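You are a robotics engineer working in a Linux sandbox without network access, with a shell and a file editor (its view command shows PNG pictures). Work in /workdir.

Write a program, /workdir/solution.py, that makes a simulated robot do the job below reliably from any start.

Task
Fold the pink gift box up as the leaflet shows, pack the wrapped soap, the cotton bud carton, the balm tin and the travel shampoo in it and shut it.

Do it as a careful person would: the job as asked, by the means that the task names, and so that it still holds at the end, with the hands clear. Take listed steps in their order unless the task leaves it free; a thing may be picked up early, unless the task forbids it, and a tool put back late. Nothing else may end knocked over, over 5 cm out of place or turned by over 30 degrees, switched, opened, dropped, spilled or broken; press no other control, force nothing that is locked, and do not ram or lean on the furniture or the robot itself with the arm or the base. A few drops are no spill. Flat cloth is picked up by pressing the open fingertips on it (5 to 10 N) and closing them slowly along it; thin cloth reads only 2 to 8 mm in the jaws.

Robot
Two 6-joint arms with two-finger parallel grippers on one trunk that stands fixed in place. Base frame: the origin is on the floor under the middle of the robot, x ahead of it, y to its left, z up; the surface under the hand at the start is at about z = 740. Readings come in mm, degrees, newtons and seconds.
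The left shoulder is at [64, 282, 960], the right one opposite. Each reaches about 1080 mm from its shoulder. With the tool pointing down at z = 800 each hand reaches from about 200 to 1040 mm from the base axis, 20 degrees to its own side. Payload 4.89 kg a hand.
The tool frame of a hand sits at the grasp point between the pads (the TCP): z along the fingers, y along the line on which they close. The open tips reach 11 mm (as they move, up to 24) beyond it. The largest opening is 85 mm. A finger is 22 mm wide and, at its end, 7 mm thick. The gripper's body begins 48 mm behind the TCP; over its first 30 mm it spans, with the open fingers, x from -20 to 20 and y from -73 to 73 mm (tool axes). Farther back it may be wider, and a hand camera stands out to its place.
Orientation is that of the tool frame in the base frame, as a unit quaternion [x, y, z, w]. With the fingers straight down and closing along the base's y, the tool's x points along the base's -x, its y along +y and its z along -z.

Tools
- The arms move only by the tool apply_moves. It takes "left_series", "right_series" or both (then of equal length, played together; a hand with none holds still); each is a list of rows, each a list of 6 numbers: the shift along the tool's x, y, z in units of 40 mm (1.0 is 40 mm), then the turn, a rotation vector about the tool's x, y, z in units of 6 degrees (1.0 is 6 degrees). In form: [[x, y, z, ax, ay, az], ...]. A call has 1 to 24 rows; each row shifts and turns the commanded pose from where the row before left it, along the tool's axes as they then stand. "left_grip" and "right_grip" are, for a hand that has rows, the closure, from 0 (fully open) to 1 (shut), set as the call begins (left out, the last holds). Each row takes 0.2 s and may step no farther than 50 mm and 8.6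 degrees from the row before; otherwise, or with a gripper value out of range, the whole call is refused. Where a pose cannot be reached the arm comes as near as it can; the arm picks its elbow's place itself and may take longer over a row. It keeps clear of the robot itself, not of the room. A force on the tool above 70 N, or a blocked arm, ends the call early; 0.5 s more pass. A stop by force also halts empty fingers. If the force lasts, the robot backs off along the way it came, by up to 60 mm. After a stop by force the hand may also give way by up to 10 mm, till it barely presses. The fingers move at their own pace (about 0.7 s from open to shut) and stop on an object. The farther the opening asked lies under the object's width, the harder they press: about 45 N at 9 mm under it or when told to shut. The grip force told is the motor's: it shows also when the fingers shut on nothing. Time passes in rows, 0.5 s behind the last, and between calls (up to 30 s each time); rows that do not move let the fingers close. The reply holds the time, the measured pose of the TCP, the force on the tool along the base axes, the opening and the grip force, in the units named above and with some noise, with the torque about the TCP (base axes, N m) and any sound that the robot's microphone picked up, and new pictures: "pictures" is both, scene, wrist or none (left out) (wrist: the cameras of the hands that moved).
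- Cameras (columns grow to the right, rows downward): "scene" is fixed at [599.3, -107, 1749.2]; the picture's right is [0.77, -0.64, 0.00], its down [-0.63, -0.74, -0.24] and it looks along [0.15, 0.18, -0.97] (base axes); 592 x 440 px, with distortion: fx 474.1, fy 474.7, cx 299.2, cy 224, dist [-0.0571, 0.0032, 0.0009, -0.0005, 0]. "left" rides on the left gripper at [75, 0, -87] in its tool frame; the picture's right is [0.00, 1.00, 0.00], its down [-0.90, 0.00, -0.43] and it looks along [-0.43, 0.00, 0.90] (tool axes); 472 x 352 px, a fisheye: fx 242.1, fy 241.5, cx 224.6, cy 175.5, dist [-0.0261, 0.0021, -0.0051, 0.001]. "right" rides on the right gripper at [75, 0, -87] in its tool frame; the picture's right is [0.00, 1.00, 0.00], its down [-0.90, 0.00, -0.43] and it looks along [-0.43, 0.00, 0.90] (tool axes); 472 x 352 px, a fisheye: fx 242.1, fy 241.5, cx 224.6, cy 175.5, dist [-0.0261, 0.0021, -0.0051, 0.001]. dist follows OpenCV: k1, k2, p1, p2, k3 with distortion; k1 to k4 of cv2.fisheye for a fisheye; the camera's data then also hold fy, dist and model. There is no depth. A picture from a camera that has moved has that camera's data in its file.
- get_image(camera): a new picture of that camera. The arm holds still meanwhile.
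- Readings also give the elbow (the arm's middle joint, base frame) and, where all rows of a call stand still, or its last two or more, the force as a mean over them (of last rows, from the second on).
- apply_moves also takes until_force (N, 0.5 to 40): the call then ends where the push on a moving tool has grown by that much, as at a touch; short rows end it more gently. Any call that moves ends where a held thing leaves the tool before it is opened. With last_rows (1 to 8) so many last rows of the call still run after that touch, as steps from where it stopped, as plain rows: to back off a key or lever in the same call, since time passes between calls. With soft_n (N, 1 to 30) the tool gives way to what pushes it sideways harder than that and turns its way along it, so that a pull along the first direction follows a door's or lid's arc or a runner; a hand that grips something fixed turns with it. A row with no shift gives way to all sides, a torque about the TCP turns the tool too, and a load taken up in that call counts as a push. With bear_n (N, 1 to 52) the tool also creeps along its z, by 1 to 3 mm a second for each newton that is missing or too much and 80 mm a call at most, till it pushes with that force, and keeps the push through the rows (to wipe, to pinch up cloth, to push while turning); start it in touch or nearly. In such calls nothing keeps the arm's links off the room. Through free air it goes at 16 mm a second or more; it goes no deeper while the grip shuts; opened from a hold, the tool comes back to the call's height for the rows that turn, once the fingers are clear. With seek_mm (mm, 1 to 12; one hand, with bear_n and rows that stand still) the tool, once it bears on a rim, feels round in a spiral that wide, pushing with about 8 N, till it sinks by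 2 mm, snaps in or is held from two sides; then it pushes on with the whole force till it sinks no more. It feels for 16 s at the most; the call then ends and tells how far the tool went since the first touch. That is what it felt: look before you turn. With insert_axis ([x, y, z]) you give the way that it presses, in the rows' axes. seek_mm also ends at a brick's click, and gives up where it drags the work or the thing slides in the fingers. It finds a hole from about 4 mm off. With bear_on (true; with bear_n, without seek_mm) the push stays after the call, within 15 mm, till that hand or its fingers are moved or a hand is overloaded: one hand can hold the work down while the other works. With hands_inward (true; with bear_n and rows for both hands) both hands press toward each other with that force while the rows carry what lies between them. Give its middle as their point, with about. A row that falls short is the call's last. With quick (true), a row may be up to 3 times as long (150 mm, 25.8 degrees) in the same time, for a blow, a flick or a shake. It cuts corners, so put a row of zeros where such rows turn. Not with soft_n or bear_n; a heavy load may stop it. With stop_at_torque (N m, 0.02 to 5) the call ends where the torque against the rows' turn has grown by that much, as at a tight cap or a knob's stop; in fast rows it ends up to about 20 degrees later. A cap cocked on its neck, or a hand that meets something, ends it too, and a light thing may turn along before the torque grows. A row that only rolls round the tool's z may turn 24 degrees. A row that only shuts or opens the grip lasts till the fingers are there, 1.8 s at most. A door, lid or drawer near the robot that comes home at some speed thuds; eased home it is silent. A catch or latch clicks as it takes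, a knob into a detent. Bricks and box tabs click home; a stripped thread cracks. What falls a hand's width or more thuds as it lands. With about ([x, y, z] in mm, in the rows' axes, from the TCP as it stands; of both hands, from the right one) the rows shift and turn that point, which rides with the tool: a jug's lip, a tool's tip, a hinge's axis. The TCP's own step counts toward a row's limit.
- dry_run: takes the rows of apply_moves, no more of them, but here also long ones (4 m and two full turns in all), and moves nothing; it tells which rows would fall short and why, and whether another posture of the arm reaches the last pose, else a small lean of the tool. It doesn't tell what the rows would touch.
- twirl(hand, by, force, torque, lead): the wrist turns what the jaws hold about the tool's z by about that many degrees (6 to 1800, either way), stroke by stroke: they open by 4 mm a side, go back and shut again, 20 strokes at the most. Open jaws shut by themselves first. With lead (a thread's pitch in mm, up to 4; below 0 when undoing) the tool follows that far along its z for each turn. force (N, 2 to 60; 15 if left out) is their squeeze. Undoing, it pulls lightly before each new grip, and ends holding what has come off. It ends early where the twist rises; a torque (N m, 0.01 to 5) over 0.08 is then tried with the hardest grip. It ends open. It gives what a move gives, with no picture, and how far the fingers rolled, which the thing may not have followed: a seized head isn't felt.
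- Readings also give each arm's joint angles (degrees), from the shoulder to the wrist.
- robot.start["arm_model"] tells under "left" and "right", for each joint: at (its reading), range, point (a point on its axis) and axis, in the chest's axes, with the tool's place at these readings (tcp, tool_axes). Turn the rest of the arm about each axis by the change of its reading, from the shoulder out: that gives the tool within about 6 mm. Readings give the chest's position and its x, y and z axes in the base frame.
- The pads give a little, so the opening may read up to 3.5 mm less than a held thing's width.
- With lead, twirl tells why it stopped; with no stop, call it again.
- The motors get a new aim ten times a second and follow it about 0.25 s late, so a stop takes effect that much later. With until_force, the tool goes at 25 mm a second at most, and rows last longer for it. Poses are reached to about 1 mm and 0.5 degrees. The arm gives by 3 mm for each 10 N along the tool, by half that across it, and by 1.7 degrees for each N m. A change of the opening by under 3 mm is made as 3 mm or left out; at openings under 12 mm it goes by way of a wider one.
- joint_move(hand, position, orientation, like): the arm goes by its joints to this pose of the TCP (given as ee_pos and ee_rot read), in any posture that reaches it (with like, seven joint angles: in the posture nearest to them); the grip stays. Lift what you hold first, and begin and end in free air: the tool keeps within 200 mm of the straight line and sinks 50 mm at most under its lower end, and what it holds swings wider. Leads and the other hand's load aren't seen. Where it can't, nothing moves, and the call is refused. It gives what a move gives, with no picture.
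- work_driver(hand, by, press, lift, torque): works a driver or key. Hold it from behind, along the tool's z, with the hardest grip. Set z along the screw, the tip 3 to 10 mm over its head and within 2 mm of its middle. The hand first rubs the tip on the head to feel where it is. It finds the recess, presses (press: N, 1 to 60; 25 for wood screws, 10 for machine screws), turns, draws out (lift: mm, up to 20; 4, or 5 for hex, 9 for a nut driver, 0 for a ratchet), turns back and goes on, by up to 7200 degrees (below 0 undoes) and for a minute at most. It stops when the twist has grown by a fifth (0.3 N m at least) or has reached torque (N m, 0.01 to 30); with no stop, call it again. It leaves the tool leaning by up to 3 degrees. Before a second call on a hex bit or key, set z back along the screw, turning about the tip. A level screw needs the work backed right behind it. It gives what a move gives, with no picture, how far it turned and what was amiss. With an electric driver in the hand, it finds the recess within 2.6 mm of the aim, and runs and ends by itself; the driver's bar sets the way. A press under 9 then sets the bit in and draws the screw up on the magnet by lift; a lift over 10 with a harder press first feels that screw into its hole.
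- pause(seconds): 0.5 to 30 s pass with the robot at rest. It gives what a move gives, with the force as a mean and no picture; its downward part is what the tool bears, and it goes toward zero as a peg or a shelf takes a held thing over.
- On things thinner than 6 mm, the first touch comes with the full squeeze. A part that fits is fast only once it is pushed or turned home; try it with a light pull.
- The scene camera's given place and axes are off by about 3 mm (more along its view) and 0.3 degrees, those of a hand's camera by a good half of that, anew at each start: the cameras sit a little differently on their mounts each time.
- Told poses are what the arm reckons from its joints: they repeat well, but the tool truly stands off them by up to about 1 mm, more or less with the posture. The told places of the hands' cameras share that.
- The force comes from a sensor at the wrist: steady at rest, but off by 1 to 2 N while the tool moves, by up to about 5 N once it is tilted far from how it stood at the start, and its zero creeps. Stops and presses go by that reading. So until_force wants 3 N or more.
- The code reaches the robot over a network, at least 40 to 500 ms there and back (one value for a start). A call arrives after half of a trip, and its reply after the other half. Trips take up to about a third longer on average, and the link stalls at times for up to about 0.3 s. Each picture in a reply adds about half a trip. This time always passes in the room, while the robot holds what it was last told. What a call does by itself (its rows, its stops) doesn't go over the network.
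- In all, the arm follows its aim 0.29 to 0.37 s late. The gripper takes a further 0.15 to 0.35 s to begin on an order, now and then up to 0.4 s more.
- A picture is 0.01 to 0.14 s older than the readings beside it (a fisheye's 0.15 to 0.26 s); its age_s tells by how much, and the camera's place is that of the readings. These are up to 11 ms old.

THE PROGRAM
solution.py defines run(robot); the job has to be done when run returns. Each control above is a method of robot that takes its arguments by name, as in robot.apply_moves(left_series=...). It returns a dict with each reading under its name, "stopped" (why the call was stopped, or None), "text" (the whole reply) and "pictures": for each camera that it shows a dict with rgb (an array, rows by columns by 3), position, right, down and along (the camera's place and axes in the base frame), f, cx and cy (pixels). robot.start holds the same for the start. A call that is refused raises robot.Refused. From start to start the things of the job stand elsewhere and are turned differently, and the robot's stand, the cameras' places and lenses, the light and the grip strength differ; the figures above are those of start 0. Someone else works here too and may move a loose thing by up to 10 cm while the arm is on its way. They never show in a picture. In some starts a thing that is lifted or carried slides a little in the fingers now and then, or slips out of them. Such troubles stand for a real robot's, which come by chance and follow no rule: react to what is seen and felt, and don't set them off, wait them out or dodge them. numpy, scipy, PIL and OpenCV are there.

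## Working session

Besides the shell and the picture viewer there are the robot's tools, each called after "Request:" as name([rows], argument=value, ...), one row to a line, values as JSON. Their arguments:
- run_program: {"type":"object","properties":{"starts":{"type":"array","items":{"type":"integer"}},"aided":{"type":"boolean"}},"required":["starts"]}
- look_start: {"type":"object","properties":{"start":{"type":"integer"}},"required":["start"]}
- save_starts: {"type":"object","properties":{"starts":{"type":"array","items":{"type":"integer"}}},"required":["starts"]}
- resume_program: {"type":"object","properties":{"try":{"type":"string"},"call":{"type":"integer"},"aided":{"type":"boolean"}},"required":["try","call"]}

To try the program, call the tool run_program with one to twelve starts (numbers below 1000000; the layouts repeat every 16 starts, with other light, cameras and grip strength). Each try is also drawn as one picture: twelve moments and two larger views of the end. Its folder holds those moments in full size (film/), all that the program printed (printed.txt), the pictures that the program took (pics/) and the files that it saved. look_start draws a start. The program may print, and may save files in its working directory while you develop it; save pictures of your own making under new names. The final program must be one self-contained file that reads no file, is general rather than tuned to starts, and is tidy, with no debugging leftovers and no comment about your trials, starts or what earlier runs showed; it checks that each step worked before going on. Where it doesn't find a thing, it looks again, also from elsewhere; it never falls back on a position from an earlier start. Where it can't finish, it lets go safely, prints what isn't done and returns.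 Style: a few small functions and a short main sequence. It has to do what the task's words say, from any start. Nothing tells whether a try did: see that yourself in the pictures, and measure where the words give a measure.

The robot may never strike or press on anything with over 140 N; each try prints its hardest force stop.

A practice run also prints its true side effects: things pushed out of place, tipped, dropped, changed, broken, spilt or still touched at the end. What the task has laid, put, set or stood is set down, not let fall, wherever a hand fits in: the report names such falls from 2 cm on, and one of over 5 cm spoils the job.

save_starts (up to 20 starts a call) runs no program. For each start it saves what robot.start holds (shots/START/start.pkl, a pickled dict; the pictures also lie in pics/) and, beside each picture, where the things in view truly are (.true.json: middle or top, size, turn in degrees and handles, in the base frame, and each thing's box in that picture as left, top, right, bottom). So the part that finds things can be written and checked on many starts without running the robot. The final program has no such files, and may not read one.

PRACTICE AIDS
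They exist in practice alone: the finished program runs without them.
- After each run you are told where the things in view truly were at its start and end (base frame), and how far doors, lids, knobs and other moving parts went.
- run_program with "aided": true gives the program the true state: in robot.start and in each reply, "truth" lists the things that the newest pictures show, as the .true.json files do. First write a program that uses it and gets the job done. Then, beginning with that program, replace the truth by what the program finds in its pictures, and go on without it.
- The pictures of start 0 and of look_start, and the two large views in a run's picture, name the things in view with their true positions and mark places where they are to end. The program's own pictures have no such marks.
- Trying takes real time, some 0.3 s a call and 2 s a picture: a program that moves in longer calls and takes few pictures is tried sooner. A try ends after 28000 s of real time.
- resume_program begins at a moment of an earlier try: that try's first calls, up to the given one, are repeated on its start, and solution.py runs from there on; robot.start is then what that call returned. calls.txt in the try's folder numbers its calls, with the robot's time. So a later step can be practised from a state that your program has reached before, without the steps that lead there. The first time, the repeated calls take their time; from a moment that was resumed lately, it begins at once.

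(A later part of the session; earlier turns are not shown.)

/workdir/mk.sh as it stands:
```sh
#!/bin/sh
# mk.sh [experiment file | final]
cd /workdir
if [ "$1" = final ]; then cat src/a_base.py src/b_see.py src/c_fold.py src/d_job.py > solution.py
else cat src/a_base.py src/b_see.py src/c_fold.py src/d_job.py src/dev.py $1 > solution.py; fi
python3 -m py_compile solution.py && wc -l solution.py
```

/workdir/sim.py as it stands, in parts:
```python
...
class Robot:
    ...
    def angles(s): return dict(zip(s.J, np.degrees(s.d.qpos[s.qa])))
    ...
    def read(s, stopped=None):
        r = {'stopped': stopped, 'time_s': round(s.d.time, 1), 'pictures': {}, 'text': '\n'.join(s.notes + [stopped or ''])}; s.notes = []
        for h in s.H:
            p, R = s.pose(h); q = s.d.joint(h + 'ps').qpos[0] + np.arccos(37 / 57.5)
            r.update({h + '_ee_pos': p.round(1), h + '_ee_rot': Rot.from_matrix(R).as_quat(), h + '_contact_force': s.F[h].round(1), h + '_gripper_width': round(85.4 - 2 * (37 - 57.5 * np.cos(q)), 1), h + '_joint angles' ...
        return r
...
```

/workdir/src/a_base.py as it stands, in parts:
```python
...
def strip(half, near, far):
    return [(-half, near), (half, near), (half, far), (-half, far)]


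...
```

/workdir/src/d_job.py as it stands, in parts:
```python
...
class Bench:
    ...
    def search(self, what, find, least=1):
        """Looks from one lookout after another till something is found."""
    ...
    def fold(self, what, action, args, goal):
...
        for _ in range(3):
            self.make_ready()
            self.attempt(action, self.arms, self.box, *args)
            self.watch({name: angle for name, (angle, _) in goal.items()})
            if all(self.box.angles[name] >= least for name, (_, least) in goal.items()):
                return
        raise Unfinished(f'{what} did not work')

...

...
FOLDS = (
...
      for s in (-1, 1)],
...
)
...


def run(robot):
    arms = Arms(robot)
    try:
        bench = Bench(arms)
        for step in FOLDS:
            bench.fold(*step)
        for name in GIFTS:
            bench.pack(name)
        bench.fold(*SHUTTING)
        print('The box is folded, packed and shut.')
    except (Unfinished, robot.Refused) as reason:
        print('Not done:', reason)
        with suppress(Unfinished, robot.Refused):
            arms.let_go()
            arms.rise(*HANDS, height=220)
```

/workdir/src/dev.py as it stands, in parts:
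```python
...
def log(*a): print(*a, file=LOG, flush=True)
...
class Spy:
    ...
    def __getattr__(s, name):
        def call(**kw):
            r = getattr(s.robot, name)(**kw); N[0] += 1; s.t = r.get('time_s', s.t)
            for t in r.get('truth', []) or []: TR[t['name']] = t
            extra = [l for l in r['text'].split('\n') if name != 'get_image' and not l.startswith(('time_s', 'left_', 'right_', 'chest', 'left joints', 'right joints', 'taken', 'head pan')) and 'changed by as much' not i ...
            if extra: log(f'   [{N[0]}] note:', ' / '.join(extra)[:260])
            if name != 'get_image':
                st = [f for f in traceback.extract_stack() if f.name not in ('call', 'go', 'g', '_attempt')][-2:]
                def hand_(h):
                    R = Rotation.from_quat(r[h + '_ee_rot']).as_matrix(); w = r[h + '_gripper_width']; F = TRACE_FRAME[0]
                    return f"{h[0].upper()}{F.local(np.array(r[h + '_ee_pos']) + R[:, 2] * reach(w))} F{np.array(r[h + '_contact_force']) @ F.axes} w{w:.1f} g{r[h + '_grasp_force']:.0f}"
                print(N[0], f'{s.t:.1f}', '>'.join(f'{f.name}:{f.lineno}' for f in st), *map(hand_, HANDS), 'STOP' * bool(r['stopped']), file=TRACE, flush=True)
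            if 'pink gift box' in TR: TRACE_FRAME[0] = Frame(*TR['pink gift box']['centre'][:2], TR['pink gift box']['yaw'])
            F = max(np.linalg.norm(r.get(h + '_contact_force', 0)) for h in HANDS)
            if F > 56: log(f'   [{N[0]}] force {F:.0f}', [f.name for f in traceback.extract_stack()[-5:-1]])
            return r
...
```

Request:
run_program(starts=[2,3,7,5], aided=true)

```text
start 2: the program ran to its end; ended at 863 s after 452 calls; force stops 0; side effects: none; picture: runs/034_start2/film.png
truly, at the start (base frame, mm): pink gift box middle [623.0, -136.0, 741.0], turned 92.0 degrees; wrapped soap middle [679.0, 134.0, 749.0], turned 177.0 degrees; pink gift box inside top [621.0, -136.0, 743.0], turned 92.0 degrees; cotton bud carton middle [657.0, 367.0, 749.0], turned -39.0 degrees; balm tin middle [522.0, -422.0, 749.0], turned 56.0 degrees; travel shampoo middle [634.0, -316.0, 749.0], turned 82.0 degrees; pink gift box left front ear middle [721.0, -236.0, 741.0], turned to -0.0 degrees (shut 90.0, open 0.0); pink gift box left side middle [627.0, -240.0, 741.0], turned to 0.0 degrees (shut 90.0, open 0.0); pink gift box left back ear middle [536.0, -244.0, 741.0], turned to 0.0 degrees (shut 90.0, open 0.0); pink gift box right back ear middle [528.0, -36.0, 741.0], turned to 0.0 degrees (shut 90.0, open 0.0); pink gift box right side middle [619.0, -32.0, 741.0], turned to 0.0 degrees (shut 90.0, open 0.0); pink gift box front wall middle [715.0, -132.0, 741.0], turned to -0.0 degrees (shut 90.0, open 0.0); pink gift box right lid wing middle [438.0, -50.0, 741.0], turned to 0.0 degrees (shut 90.0, open 0.0); pink gift box wall top middle [740.0, -131.0, 741.0], turned to -0.0 degrees (shut 90.0, open 0.0);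 pink gift box inner wall middle [766.0, -130.0, 741.0], turned to 0.0 degrees (shut 90.0, open 0.0); pink gift box right front ear middle [713.0, -28.0, 741.0], turned to -0.0 degrees (shut 90.0, open 0.0)
truly, at the end (base frame, mm): pink gift box inside top [516.0, 86.0, 743.0], turned 89.0 degrees; pink gift box left lid wing middle [511.0, 9.0, 768.0], turned to 92.6 degrees (shut 90.0, open 0.0); pink gift box right lid wing middle [514.0, 162.0, 768.0], turned to 93.7 degrees (shut 90.0, open 0.0); pink gift box left side middle [515.0, 4.0, 764.0], turned to 90.0 degrees (shut 90.0, open 0.0); pink gift box right side middle [519.0, 167.0, 764.0], turned to 90.6 degrees (shut 90.0, open 0.0); pink gift box lid middle [510.0, 86.0, 785.0], turned to 94.3 degrees (shut 90.0, open 0.0); pink gift box back wall middle [447.0, 87.0, 764.0], turned to 87.3 degrees (shut 90.0, open 0.0); pink gift box wall top middle [583.0, 84.0, 786.0], turned to 93.5 degrees (shut 90.0, open 0.0); pink gift box inner wall middle [580.0, 84.0, 764.0], turned to 85.6 degrees (shut 90.0, open 0.0); pink gift box front wall middle [587.0, 84.0, 764.0], turned to 89.4 degrees (shut 90.0, open 0.0)
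truly, parts that move: pink gift box left front ear turns from 90 (shut) to 0 (open) degrees: -0 at the start, -53.6 to 147.9 on the way, 89.6 at the end; pink gift box left side turns from 90 (shut) to 0 (open) degrees: 0 at the start, 0 to 153 on the way, 90 at the end; pink gift box left back ear turns from 90 (shut) to 0 (open) degrees: 0 at the start, -53.5 to 159.6 on the way, 89.4 at the end; pink gift box right back ear turns from 90 (shut) to 0 (open) degrees: 0 at the start, -62.8 to 161.1 on the way, 89.4 at the end; pink gift box right side turns from 90 (shut) to 0 (open) degrees: 0 at the start, 0 to 155.8 on the way, 90.6 at the end; pink gift box front wall turns from 90 (shut) to 0 (open) degrees: -0 at the start, -0 to 90.6 on the way, 89.4 at the end; pink gift box right lid wing turns from 90 (shut) to 0 (open) degrees: 0 at the start, 0 to 158.1 on the way, 93.7 at the end; pink gift box wall top turns from 90 (shut) to 0 (open) degrees: -0 at the start, -0 to 97.8 on the way, 93.5 at the end
Not done: shutting the lid did not work

start 3: the program ran to its end; ended at 981 s after 481 calls; force stops 0; side effects: none; picture: runs/034_start3/film.png
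truly, at the start (base frame, mm): pink gift box middle [728.0, 180.0, 741.0], turned 169.0 degrees; wrapped soap middle [672.0, 456.0, 749.0], turned -45.0 degrees; pink gift box inside top [728.0, 178.0, 743.0], turned 169.0 degrees; cotton bud carton middle [864.0, 384.0, 749.0], turned 133.0 degrees; balm tin middle [825.0, -217.0, 749.0], turned -2.0 degrees; travel shampoo middle [690.0, -275.0, 749.0], turned 47.0 degrees; pink gift box lid flap middle [681.0, -76.0, 741.0], turned to 0.0 degrees (shut 90.0, open 0.0); pink gift box right lid wing middle [603.0, 19.0, 741.0], turned to 0.0 degrees (shut 90.0, open 0.0); pink gift box lid middle [696.0, 4.0, 741.0], turned to 0.0 degrees (shut 90.0, open 0.0); pink gift box right front ear middle [644.0, 291.0, 741.0], turned to -0.0 degrees (shut 90.0, open 0.0); pink gift box right back ear middle [610.0, 109.0, 741.0], turned to 0.0 degrees (shut 90.0, open 0.0); pink gift box right side middle [626.0, 199.0, 741.0], turned to 0.0 degrees (shut 90.0, open 0.0); pink gift box left lid wing middle [787.0, -16.0, 741.0], turned to 0.0 degrees (shut 90.0, open 0.0); pink gift box back wall middle [712.0, 89.0, 741.0], turned to -0.0 degrees (shut 90.0, open 0.0); pink gift box inner wall middle [755.0, 320.0, 741.0], turned to 0.0 degrees (shut 90.0, open 0.0); pink gift box wall top middle [750.0, 295.0, 741.0], turned to -0.0 degrees (shut 90.0, open 0.0)
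truly, at the end (base frame, mm): pink gift box middle [661.0, 2.0, 741.0], turned 90.0 degrees; pink gift box inside top [660.0, 2.0, 743.0], turned 90.0 degrees; pink gift box left lid wing middle [657.0, -74.0, 768.0], turned to 93.3 degrees (shut 90.0, open 0.0); pink gift box right lid wing middle [656.0, 77.0, 768.0], turned to 95.1 degrees (shut 90.0, open 0.0); pink gift box left side middle [662.0, -80.0, 764.0], turned to 90.0 degrees (shut 90.0, open 0.0); pink gift box right side middle [661.0, 83.0, 764.0], turned to 91.3 degrees (shut 90.0, open 0.0); pink gift box lid middle [654.0, 2.0, 785.0], turned to 94.0 degrees (shut 90.0, open 0.0); pink gift box back wall middle [591.0, 1.0, 764.0], turned to 87.3 degrees (shut 90.0, open 0.0); pink gift box wall top middle [727.0, 2.0, 786.0], turned to 94.8 degrees (shut 90.0, open 0.0); pink gift box inner wall middle [723.0, 2.0, 764.0], turned to 84.3 degrees (shut 90.0, open 0.0); pink gift box front wall middle [731.0, 2.0, 764.0], turned to 89.4 degrees (shut 90.0, open 0.0); gift box leaflet middle [1034.0, 94.0, 873.0], turned -88.0 degrees
truly, parts that move: pink gift box lid flap turns from 90 (shut) to 0 (open) degrees: 0 at the start, -0.7 to 95.6 on the way, 86.1 at the end; pink gift box right lid wing turns from 90 (shut) to 0 (open) degrees: 0 at the start, 0 to 160.4 on the way, 95.1 at the end; pink gift box lid turns from 90 (shut) to 0 (open) degrees: 0 at the start, -2.3 to 94 on the way, 94 at the end; pink gift box right front ear turns from 90 (shut) to 0 (open) degrees: -0 at the start, -60.4 to 150.9 on the way, 89.6 at the end; pink gift box right back ear turns from 90 (shut) to 0 (open) degrees: 0 at the start, -60.4 to 157.8 on the way, 89.4 at the end; pink gift box right side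 turns from 90 (shut) to 0 (open) degrees: 0 at the start, 0 to 155 on the way, 91.3 at the end; pink gift box left lid wing turns from 90 (shut) to 0 (open) degrees: 0 at the start, 0 to 157.2 on the way, 93.3 at the end; pink gift box back wall turns from 90 (shut) to 0 (open) degrees: -0 at the start, -0 to 90.7 on the way, 87.3 at the end
Not done: shutting the lid did not work

start 7: the program ran to its end; ended at 836 s after 451 calls; force stops 0; side effects: none; picture: runs/034_start7/film.png
truly, at the start (base frame, mm): pink gift box middle [754.0, 7.0, 741.0], turned 62.0 degrees; wrapped soap middle [775.0, 273.0, 749.0], turned -41.0 degrees; pink gift box inside top [752.0, 8.0, 743.0], turned 62.0 degrees; cotton bud carton middle [904.0, 372.0, 749.0], turned -142.0 degrees; balm tin middle [644.0, -200.0, 749.0], turned 27.0 degrees; travel shampoo middle [808.0, -385.0, 749.0], turned 176.0 degrees; pink gift box right lid wing middle [637.0, 174.0, 741.0], turned to 0.0 degrees (shut 90.0, open 0.0); pink gift box lid flap middle [523.0, 127.0, 741.0], turned to 0.0 degrees (shut 90.0, open 0.0); pink gift box lid middle [596.0, 89.0, 741.0], turned to 0.0 degrees (shut 90.0, open 0.0); pink gift box right back ear middle [721.0, 141.0, 741.0], turned to 0.0 degrees (shut 90.0, open 0.0); pink gift box left side middle [706.0, -85.0, 741.0], turned to 0.0 degrees (shut 90.0, open 0.0); pink gift box back wall middle [672.0, 50.0, 741.0], turned to -0.0 degrees (shut 90.0, open 0.0); pink gift box left front ear middle [789.0, -129.0, 741.0], turned to -0.0 degrees (shut 90.0, open 0.0); pink gift box left lid wing middle [550.0, 8.0, 741.0], turned to 0.0 degrees (shut 90.0, open 0.0); pink gift box left back ear middle [625.0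, -43.0, 741.0], turned to 0.0 degrees (shut 90.0, open 0.0); pink gift box right side middle [802.0, 100.0, 741.0], turned to 0.0 degrees (shut 90.0, open 0.0)
truly, at the end (base frame, mm): pink gift box middle [665.0, 1.0, 741.0], turned 86.0 degrees; pink gift box inside top [663.0, 1.0, 743.0], turned 86.0 degrees; pink gift box left lid wing middle [654.0, -75.0, 768.0], turned to 93.0 degrees (shut 90.0, open 0.0); pink gift box left side middle [659.0, -80.0, 764.0], turned to 90.0 degrees (shut 90.0, open 0.0); pink gift box right lid wing middle [665.0, 77.0, 768.0], turned to 93.1 degrees (shut 90.0, open 0.0); pink gift box right side middle [671.0, 82.0, 764.0], turned to 90.0 degrees (shut 90.0, open 0.0); pink gift box lid middle [658.0, 1.0, 785.0], turned to 94.3 degrees (shut 90.0, open 0.0); pink gift box back wall middle [595.0, 6.0, 764.0], turned to 87.3 degrees (shut 90.0, open 0.0); pink gift box wall top middle [730.0, -4.0, 786.0], turned to 94.8 degrees (shut 90.0, open 0.0); pink gift box inner wall middle [727.0, -4.0, 764.0], turned to 84.3 degrees (shut 90.0, open 0.0); pink gift box front wall middle [734.0, -4.0, 764.0], turned to 89.4 degrees (shut 90.0, open 0.0)
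truly, parts that move: pink gift box right lid wing turns from 90 (shut) to 0 (open) degrees: 0 at the start, 0 to 157.2 on the way, 93.1 at the end; pink gift box lid flap turns from 90 (shut) to 0 (open) degrees: 0 at the start, -0.7 to 95.5 on the way, 87 at the end; pink gift box lid turns from 90 (shut) to 0 (open) degrees: 0 at the start, -2.3 to 94.3 on the way, 94.3 at the end; pink gift box right back ear turns from 90 (shut) to 0 (open) degrees: 0 at the start, -55.8 to 161.7 on the way, 89.4 at the end; pink gift box left side turns from 90 (shut) to 0 (open) degrees: 0 at the start, 0 to 154 on the way, 90 at the end; pink gift box back wall turns from 90 (shut) to 0 (open) degrees: -0 at the start, -0 to 90.7 on the way, 87.3 at the end; pink gift box left front ear turns from 90 (shut) to 0 (open) degrees: -0 at the start, -56.9 to 147.1 on the way, 89.6 at the end; pink gift box left lid wing turns from 90 (shut) to 0 (open) degrees: 0 at the start, -0.1 to 157 on the way, 93 at the end
Not done: shutting the lid did not work

start 5: the program ran to its end; ended at 954 s after 430 calls; force stops 0; side effects: none; picture: runs/034_start5/film.png
truly, at the start (base frame, mm): pink gift box middle [764.0, -41.0, 741.0], turned 100.0 degrees; wrapped soap middle [680.0, 264.0, 749.0], turned -132.0 degrees; pink gift box inside top [762.0, -42.0, 743.0], turned 100.0 degrees; cotton bud carton middle [941.0, 397.0, 749.0], turned 157.0 degrees; balm tin middle [642.0, -247.0, 749.0], turned -125.0 degrees; travel shampoo middle [844.0, -247.0, 749.0], turned 144.0 degrees; pink gift box left lid wing middle [601.0, -164.0, 741.0], turned to 0.0 degrees (shut 90.0, open 0.0); pink gift box lid middle [588.0, -71.0, 741.0], turned to 0.0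 degrees (shut 90.0, open 0.0); pink gift box lid flap middle [507.0, -85.0, 741.0], turned to 0.0 degrees (shut 90.0, open 0.0); pink gift box left back ear middle [692.0, -159.0, 741.0], turned to 0.0 degrees (shut 90.0, open 0.0); pink gift box back wall middle [673.0, -57.0, 741.0], turned to -0.0 degrees (shut 90.0, open 0.0); pink gift box right lid wing middle [569.0, 21.0, 741.0], turned to 0.0 degrees (shut 90.0, open 0.0); pink gift box left side middle [781.0, -144.0, 741.0], turned to 0.0 degrees (shut 90.0, open 0.0); pink gift box right back ear middle [656.0, 46.0, 741.0], turned to 0.0 degrees (shut 90.0, open 0.0); pink gift box right side middle [746.0, 61.0, 741.0], turned to 0.0 degrees (shut 90.0, open 0.0); pink gift box left front ear middle [874.0, -128.0, 741.0], turned to -0.0 degrees (shut 90.0, open 0.0)
truly, at the end (base frame, mm): pink gift box inside top [665.0, -2.0, 743.0], turned 90.0 degrees; pink gift box left lid wing middle [662.0, -78.0, 768.0], turned to 93.5 degrees (shut 90.0, open 0.0); pink gift box right lid wing middle [663.0, 74.0, 768.0], turned to 92.9 degrees (shut 90.0, open 0.0); pink gift box left side middle [666.0, -83.0, 764.0], turned to 90.0 degrees (shut 90.0, open 0.0); pink gift box right side middle [668.0, 80.0, 764.0], turned to 90.0 degrees (shut 90.0, open 0.0); pink gift box lid middle [660.0, -2.0, 785.0], turned to 94.2 degrees (shut 90.0, open 0.0); pink gift box back wall middle [597.0, -1.0, 764.0], turned to 87.3 degrees (shut 90.0, open 0.0); pink gift box wall top middle [733.0, -2.0, 786.0], turned to 94.8 degrees (shut 90.0, open 0.0); pink gift box inner wall middle [729.0, -2.0, 764.0], turned to 84.3 degrees (shut 90.0, open 0.0); pink gift box front wall middle [736.0, -2.0, 764.0], turned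 to 89.4 degrees (shut 90.0, open 0.0)
truly, parts that move: pink gift box left lid wing turns from 90 (shut) to 0 (open) degrees: 0 at the start, 0 to 157.6 on the way, 93.5 at the end; pink gift box lid turns from 90 (shut) to 0 (open) degrees: 0 at the start, -2.3 to 94.2 on the way, 94.2 at the end; pink gift box lid flap turns from 90 (shut) to 0 (open) degrees: 0 at the start, -0.6 to 96.8 on the way, 86.7 at the end; pink gift box left back ear turns from 90 (shut) to 0 (open) degrees: 0 at the start, -54.7 to 157 on the way, 89.4 at the end; pink gift box back wall turns from 90 (shut) to 0 (open) degrees: -0 at the start, -0 to 90.7 on the way, 87.3 at the end; pink gift box right lid wing turns from 90 (shut) to 0 (open) degrees: 0 at the start, 0 to 156.5 on the way, 92.9 at the end; pink gift box left side turns from 90 (shut) to 0 (open) degrees: 0 at the start, 0 to 153.4 on the way, 90 at the end; pink gift box right back ear turns from 90 (shut) to 0 (open) degrees: 0 at the start, -52.6 to 160 on the way, 89.4 at the end
Not done: shutting the lid did not work
```

```bash
cd /workdir && ./S.sh 034
```

```text
== runs/034_start2
mount [-1.9 0. 1.6] [-0.7 1.8 0.1] station [503.5 87.9] [-2. 0. 3.] [-1.3 -0.4 -0.8] [-1. -1. 0.] [5.9 -2. 1.7]
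[14] t=10 survey err[0.3 -2. 0.4]
[14] > park wrapped soap err[0.9 0.3 0.6]
[35] > drag err[0.3 0.8 0.7]
[48] > drag err[-0.7 -0.3 -0.2]
[61] > fold_side 1  [76] force 48 ['_attempt', 'fold_side', 'fold_panel', 'pause']
err[-0.2 0.5 0.6] s+=98/92
[83] > fold_side -1 err[-1.4 0.3 0.6] s-=96/90
[105] > fold_ears -1 err[-1.7 0.6 0.6] be-=99/95 fe-=94/86
[125] > fold_ears 1 err[-1.3 0.4 0.4] be+=98/95 fe+=87/87
[145] > raise_front err[-0.9 0.7 0.4] front=45/48 rim=7/6 inner=11/1
[168] > roll_front  [188] note: heard: click, click
err[-0.5 0.5 0.4] front=90/89 rim=96/94 inner=91/86 fe-=94/90
[195] > raise_back err[-1.4 1. 0.6] back=36/36
[212] > fold_flap err[-0.9 0.6 0.7] back=6/7 flap=49/47
[235] > fold_wing -1 err[-0.7 0.4 0.4] w-=98/93 back=8/8
[257] > fold_wing 1  [262] force 48 ['_attempt', 'fold_wing', 'hold', 'go']
 [263] force 49 ['fold_panel', 'prise', 'touch', 'go']
 [264] force 49 ['fold_panel', 'prise', 'touch', 'go']
 [265] force 49 ['fold_panel', 'prise', 'touch', 'go']
 [266] force 49 ['fold_panel', 'prise', 'feel_edge', 'go']
 [267] force 49 ['fold_panel', 'prise', 'feel_edge', 'go']
 [268] force 49 ['fold_wing', 'fold_panel', 'prise', 'go']
 [269] force 50 ['fold_wing', 'fold_panel', 'prise', 'go']
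 [270] force 49 ['_attempt', 'fold_wing', 'fold_panel', 'go']
 [271] force 49 ['_attempt', 'fold_wing', 'fold_panel', 'go']
 [272] force 49 ['_attempt', 'fold_wing', 'fold_panel', 'pause']
 [273] force 48 ['_attempt', 'fold_wing', 'fold_panel', 'go']
err[-1.3 0.9 0.7] w+=98/94 back=9/9
[279] > raise_back err[-0.7 0.6 0.4] back=45/45
[297] > fetch wrapped soap err[-1.2 0.4 0.2]
[323] > fetch cotton bud carton err[-0.3 0.7 0.5]
[351] > fetch balm tin err[-1.2 0.8 0.6]
[377] > fetch travel shampoo err[-0.8 0.5 0.5]
[403] > shut err[-0.5 0.7 0.] back=89/87 lid=99/94 flap=85/86 be+=98/89 be-=99/89
[427] > shut err[-0.2 0.9 0.2] back=89/87 lid=100/94 flap=85/86
[439] > shut err[-0.2 1.2 0.2] back=89/87 lid=100/94 flap=85/86
real 1507s
 inside wrap[38 24 12 -89 0] cott[-31 36 12 0 0] balm[40 -30 12 -33 0] trav[-35 -18 12 -90 1]
== runs/034_start3
mount [0.5 2. 2.7] [-1.7 0.7 4.7] station [650.5 0.] [1.5 -0.5 0.] [1. 0. 2.] [1. -3. -0.] [5.5 -7.5 -2.]
[14] t=11 survey err[-0.3 0.4 0.4]
[14] > park travel shampoo err[0.7 -0.9 0.3]
[35] > drag err[0.9 -0.7 0.1]
[48] > drag err[0.4 -0.9 -0.4]
[61] > drag err[0.3 -0.9 0.]
[74] > drag err[-0.4 -0.3 -0.]
[87] > fold_side 1 err[-0.9 -0.4 0.1] s+=99/92
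[109] > fold_side -1 err[-0.4 -0.4 0.1] s-=95/91
[131] > fold_ears -1 err[-1.3 -1. 0.2] be-=96/94 fe-=91/87
[151] > fold_ears 1 err[-1. -0.2 0.1] be+=92/93 fe+=90/88
[171] > raise_front err[-0.8 -1.3 -0.2] front=43/47 rim=14/9 inner=3/1
[198] > roll_front  [217] note: heard: click, click
err[-1.6 -0.1 -0.2] front=88/89 rim=99/95 inner=90/84 fe-=91/90
[224] > raise_back err[-1.1 -1.1 -0.6] back=36/36
[241] > fold_flap err[-1.3 -0.1 0.5] back=7/7 flap=46/46
[264] > fold_wing -1  [269] force 49 ['_attempt', 'fold_wing', 'hold', 'go']
 [270] force 49 ['fold_panel', 'prise', 'touch', 'go']
 [271] force 49 ['fold_panel', 'prise', 'touch', 'go']
 [272] force 49 ['fold_panel', 'prise', 'touch', 'go']
 [273] force 49 ['fold_panel', 'prise', 'feel_edge', 'go']
 [274] force 49 ['fold_panel', 'prise', 'feel_edge', 'go']
 [275] force 49 ['fold_wing', 'fold_panel', 'prise', 'go']
 [276] force 49 ['fold_wing', 'fold_panel', 'prise', 'go']
 [277] force 48 ['_attempt', 'fold_wing', 'fold_panel', 'go']
 [278] force 48 ['_attempt', 'fold_wing', 'fold_panel', 'go']
 [279] force 48 ['_attempt', 'fold_wing', 'fold_panel', 'pause']
 [280] force 49 ['_attempt', 'fold_wing', 'fold_panel', 'go']
err[-0.8 -0.2 0.1] w-=96/94 back=8/8
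[286] > fold_wing 1  [291] force 48 ['_attempt', 'fold_wing', 'hold', 'go']
err[-1. -1.3 0.2] w+=102/96 back=9/9
[308] > raise_back err[-0.2 -0.1 -0.8] back=46/45
[326] > fetch wrapped soap err[-0.8 -0.2 -0.7]
[352] > fetch cotton bud carton err[-0.9 -0.6 -0.8]
[380] > fetch balm tin err[-0.9 -0.6 -0.8]
[406] > fetch travel shampoo err[-0.9 -0.6 -0.9]
[432] > shut err[-1.6 -0.9 -0.4] back=90/87 lid=99/93 flap=85/86 be+=92/89 be-=96/89
[456] > shut err[-1.3 -0.8 0.4] back=89/87 lid=101/94 flap=85/86
[468] > shut err[-0.9 -1.1 0.2] back=90/87 lid=102/94 flap=92/86
real 1882s
 inside wrap[38 24 12 89 0] cott[-30 35 12 -1 0] balm[37 -31 12 87 0] trav[-36 -19 12 -90 1]
== runs/034_start5
mount [1.5 -0.2 -2.1] [-1.3 2.8 0.7] station [650.5 0.] [-2. 0. -3.] [-1.2 -2.1 -0.2] [-1. -2. -0.] [3.6 5.9 2.3]
[14] t=12 survey err[0.8 0.3 -0.2]
[14] > drag err[-0.3 0.9 0.3]
[27] > drag err[-0.4 1.3 -0.2]
[40] > fold_side 1  [45] force 49 ['fold_side', 'hold_base', 'hold', 'go']
 [46] force 49 ['fold_panel', 'prise', 'touch', 'go']
 [47] force 48 ['fold_panel', 'prise', 'touch', 'go']
err[0.1 0.8 0.1] s+=96/90
[62] > fold_side -1 err[-1.5 0.8 0.2] s-=100/91
[84] > fold_ears -1 err[-1.6 0.5 0.1] be-=96/93 fe-=98/86
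[104] > fold_ears 1 err[-0.8 0.9 0.] be+=97/95 fe+=88/88
[124] > raise_front err[-0.4 0.2 -0.] front=39/44 rim=17/16 inner=8/1
[147] > roll_front  [166] note: heard: click, click
err[-0.5 0.6 0.1] front=89/89 rim=98/95 inner=90/84 fe-=98/90
[173] > raise_back err[-1.1 0.7 -0.3] back=37/37
[190] > fold_flap err[-1.2 0. -0.5] back=6/6 flap=47/46
[213] > fold_wing -1  [218] force 48 ['_attempt', 'fold_wing', 'hold', 'go']
 [219] force 48 ['fold_panel', 'prise', 'touch', 'go']
 [220] force 49 ['fold_panel', 'prise', 'touch', 'go']
 [221] force 48 ['fold_panel', 'prise', 'touch', 'go']
 [223] force 48 ['fold_panel', 'prise', 'feel_edge', 'go']
 [224] force 48 ['fold_wing', 'fold_panel', 'prise', 'go']
err[-1.2 0. -0.6] w-=100/94 back=7/8
[235] > fold_wing 1 err[-1.7 -0. -0.6] w+=98/93 back=8/9
[257] > raise_back err[0.4 -0.1 -0.7] back=45/45
[275] > fetch wrapped soap err[-0.1 0.3 -0.6]
[301] > fetch cotton bud carton err[0.3 0.6 -0.4]
[329] > fetch balm tin err[-0.2 0.6 -0.5]
[355] > fetch travel shampoo err[-0.1 0.2 -0.6]
[381] > shut err[-1.8 0.8 0.5] back=90/87 lid=102/93 flap=88/87 be+=97/89 be-=96/89
[405] > shut err[-0.8 0.4 0.4] back=89/87 lid=107/94 flap=85/87
[417] > shut err[-0.2 0.8 0.6] back=89/87 lid=104/94 flap=85/87
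real 1795s
 inside wrap[37 21 12 89 0] cott[-29 35 12 -1 0] balm[37 -34 12 -35 0] trav[-36 -18 12 88 1]
== runs/034_start7
mount [-1.5 -1.2 -0.1] [0.7 -0.4 0.] station [649.5 0.] [-1. -0. -4.] [-0.3 -0.6 0.7] [0. -3. 0.] [2. 4. 4.]
[14] t=9 survey err[-1.7 1. 0.7]
[14] > park balm tin err[0.5 1.1 0.5]
[35] > drag err[-0.3 0.3 0.3]
[48] > drag err[-0.2 0.9 0.1]
[61] > fold_side 1  [66] force 48 ['fold_side', 'hold_base', 'hold', 'go']
 [67] force 49 ['fold_panel', 'prise', 'touch', 'go']
err[-0.7 0.9 0.1] s+=95/91
[83] > fold_side -1  [88] force 48 ['fold_side', 'hold_base', 'hold', 'go']
err[-0.4 1.2 -0.1] s-=98/91
[105] > fold_ears -1 err[-0.6 1.8 0.] be-=92/93 fe-=95/85
[125] > fold_ears 1 err[-0.2 0.8 -0.4] be+=101/96 fe+=89/89
[145] > raise_front err[-1. 0.7 -0.2] front=44/49 rim=5/5 inner=9/1
[168] > roll_front  [187] note: heard: click, click
err[-0.9 1.6 -0.4] front=88/89 rim=98/95 inner=90/84 fe-=95/90
[194] > raise_back err[-1.6 1.1 -0.2] back=36/36
[211] > fold_flap err[-0.8 1.6 0.] back=7/7 flap=46/45
[234] > fold_wing -1  [239] force 49 ['_attempt', 'fold_wing', 'hold', 'go']
 [240] force 50 ['fold_panel', 'prise', 'touch', 'go']
 [241] force 49 ['fold_panel', 'prise', 'touch', 'go']
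 [242] force 49 ['fold_panel', 'prise', 'touch', 'go']
 [243] force 49 ['fold_panel', 'prise', 'feel_edge', 'go']
 [244] force 48 ['fold_panel', 'prise', 'feel_edge', 'go']
 [245] force 49 ['fold_wing', 'fold_panel', 'prise', 'go']
 [246] force 49 ['fold_wing', 'fold_panel', 'prise', 'go']
 [247] force 49 ['_attempt', 'fold_wing', 'fold_panel', 'go']
 [248] force 49 ['_attempt', 'fold_wing', 'fold_panel', 'go']
 [249] force 49 ['_attempt', 'fold_wing', 'fold_panel', 'pause']
 [250] force 48 ['_attempt', 'fold_wing', 'fold_panel', 'go']
err[-1.1 0.8 -0.5] w-=99/93 back=9/8
[256] > fold_wing 1  [262] force 48 ['fold_panel', 'prise', 'touch', 'go']
 [263] force 48 ['fold_panel', 'prise', 'touch', 'go']
err[-0.9 0.8 -0.2] w+=98/94 back=10/10
[278] > raise_back err[-0.1 0.8 -0.3] back=45/45
[296] > fetch wrapped soap err[-0.2 0. -0.3]
[322] > fetch cotton bud carton err[-0.5 0.4 -0.2]
[350] > fetch balm tin err[-0.4 0.6 -0.4]
[376] > fetch travel shampoo err[-0.8 0.6 -0.4]
[402] > shut err[-1.2 1.5 -0.3] back=92/87 lid=100/92 flap=90/87 be+=101/89 be-=92/89
[426] > shut err[-0.6 1.1 0.4] back=90/87 lid=104/93 flap=87/87
[438] > shut err[-1.1 1. 0.3] back=90/87 lid=102/94 flap=88/87
real 1507s
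 inside wrap[38 23 12 -90 0] cott[-30 34 12 -1 0] balm[38 -30 12 -63 0] trav[-37 -18 12 89 1]
```

```bash
cd /workdir
python3 - <<'EOF'
p='src/d_job.py'; s=open(p).read()
old=s[s.index('FOLDS = ('):s.index('def run(')]
new='''# Each step with the creases that it bends: the angle that each should keep and the least that will do.
FOLDS = (
    *[('raising a side', fold_side, [s], {('side', s): (90, 75)}) for s in (1, -1)],
    *[('turning the ears in', fold_ears, [s], {('back ear', s): (90, 60), ('front ear', s): (90, 60)})
      for s in (-1, 1)],
    ('raising the front wall', raise_front, [], {'front': (45, 25), 'rim': (10, -90), 'inner': (5, -90)}),
    ('rolling the front wall over', roll_front, [], {'front': (90, 80), 'rim': (90, 60), 'inner': (90, 60)}),
    ('raising the back wall', raise_back, [], {'back': (40, 22)}),
    ('folding the flap', fold_flap, [], {'flap': (45, 25), 'back': (6, -90)}),
    *[('folding a wing', fold_wing, [s], {('wing', s): (93, 78), 'back': (8, -90)}) for s in (-1, 1)],
    ('raising the lid', raise_back, [], {'back': (45, 28)}),
)
SHUTTING = ('shutting the lid', shut, [], {'back': (88, 82), 'lid': (94, 90), 'flap': (85, 45)})


'''
s=s.replace(old,new)
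s=s.replace('''"""Does a step till the creases are seen to have their angles, given with their tolerances."""''','''"""Does a step till its creases are seen to be bent far enough."""''')
s=s.replace("all(abs(self.box.angles[name] - angle) <= slack for name, (angle, slack) in goal.items())","all(self.box.angles[name] >= least for name, (_, least) in goal.items())")
open(p,'w').write(s)
p='src/dev.py'; s=open(p).read()
s=s.replace("if F > 48:","if F > 56:")
open(p,'w').write(s)
EOF
cat > S.sh <<'EOF'
#!/bin/sh
# summary of a run: steps, anomalies, worst errors
n=${1:-$(ls runs | tail -1 | cut -c1-3)}
for d in runs/${n}*; do python3 - $d <<'PY'
import sys,re
d=sys.argv[1]; L=open(d+'/log.txt').read().split('\n'); sq=lambda t: re.sub(r'\s+',' ',t).replace('[ ','[').replace(' ]',']').replace('. ',' ').strip()
steps=[]; odd=[]; worst=[0,0,0]; inside=''; ang=[]
for l in L:
    m=re.match(r'\[(\d+)\] > (\w+) ?(.*)',l)
    if m: steps.append((m[2].replace('fold_','').replace('raise_','')+(m[3].split()[-1][:4] if m[3] else ''), m[1])); continue
    m=re.search(r'err\[(.*?)\](.*)',l)
    if m:
        e=[abs(float(x)) for x in m[1].split()]; worst=[max(a,b) for a,b in zip(worst,e)] if 'watch' in l else worst
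        if steps and steps[-1][0] not in('drag',): ang+=[f'{k}{b}' for k,a,b in re.findall(r'(\S+)=(-?\d+)/(-?\d+)',m[2]) if a!='0' and k in('s+','s-','front','flap','w+','w-','lid')]
        continue
    if 'inside' in l: inside=sq(l); continue
    m=re.search(r'see (.*?) base(\d+) (None|\[.*?\]) (.*)',l)
    if m:
        if m[3]=='None' or max(abs(float(x)) for x in m[3][1:-1].split()[:2])>(11 if 'trav' in l else 7) or (m[4]!='None' and int(re.search(r', (\d+)\)',m[4])[1])>4): odd.append(sq(l))
        continue
    if l.strip() and 'click, click' not in l and not l.startswith(('mount','real')) and 'left the tool' not in l or 'INTERR' in l: odd.append(sq(l)[:230])
print('==',d[5:],sq(L[0]).split('station')[-1].split(']')[0]+']','err',worst,L[-2]); print(' '.join(f'{a}@{b}' for a,b in steps)); print(' '.join(ang)); print(inside); print('\n'.join(odd[:14])) if odd else 0
print(open(d+'/printed.txt').read().strip().split('\n')[-1][:150])
PY
done
EOF
./mk.sh; ./S.sh 034_start5
```

```text
1135 solution.py
== 034_start5  [650.5 0.] err [1.8, 1.3, 0.7] real 1795s
drag@14 drag@27 side1@40 side-1@62 ears-1@84 ears1@104 front@124 roll_front@147 back@173 flap@190 wing-1@213 wing1@235 back@257 fetchsoap@275 fetchcart@301 fetchtin@329 fetchsham@355 shut@381 shut@405 shut@417
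s+90 s-91 front44 front89 flap46 w-94 w+93 lid93 flap87 lid94 flap87 lid94 flap87
inside wrap[37 21 12 89 0] cott[-29 35 12 -1 0] balm[37 -34 12 -35 0] trav[-36 -18 12 88 1]
[45] force 49 ['fold_side', 'hold_base', 'hold', 'go']
[46] force 49 ['fold_panel', 'prise', 'touch', 'go']
[47] force 48 ['fold_panel', 'prise', 'touch', 'go']
[218] force 48 ['_attempt', 'fold_wing', 'hold', 'go']
[219] force 48 ['fold_panel', 'prise', 'touch', 'go']
[220] force 49 ['fold_panel', 'prise', 'touch', 'go']
[221] force 48 ['fold_panel', 'prise', 'touch', 'go']
[223] force 48 ['fold_panel', 'prise', 'feel_edge', 'go']
[224] force 48 ['fold_wing', 'fold_panel', 'prise', 'go']
[381] see travel base3 [2.9 11.2 1.] (752.0, 1)
Not done: shutting the lid did not work
```

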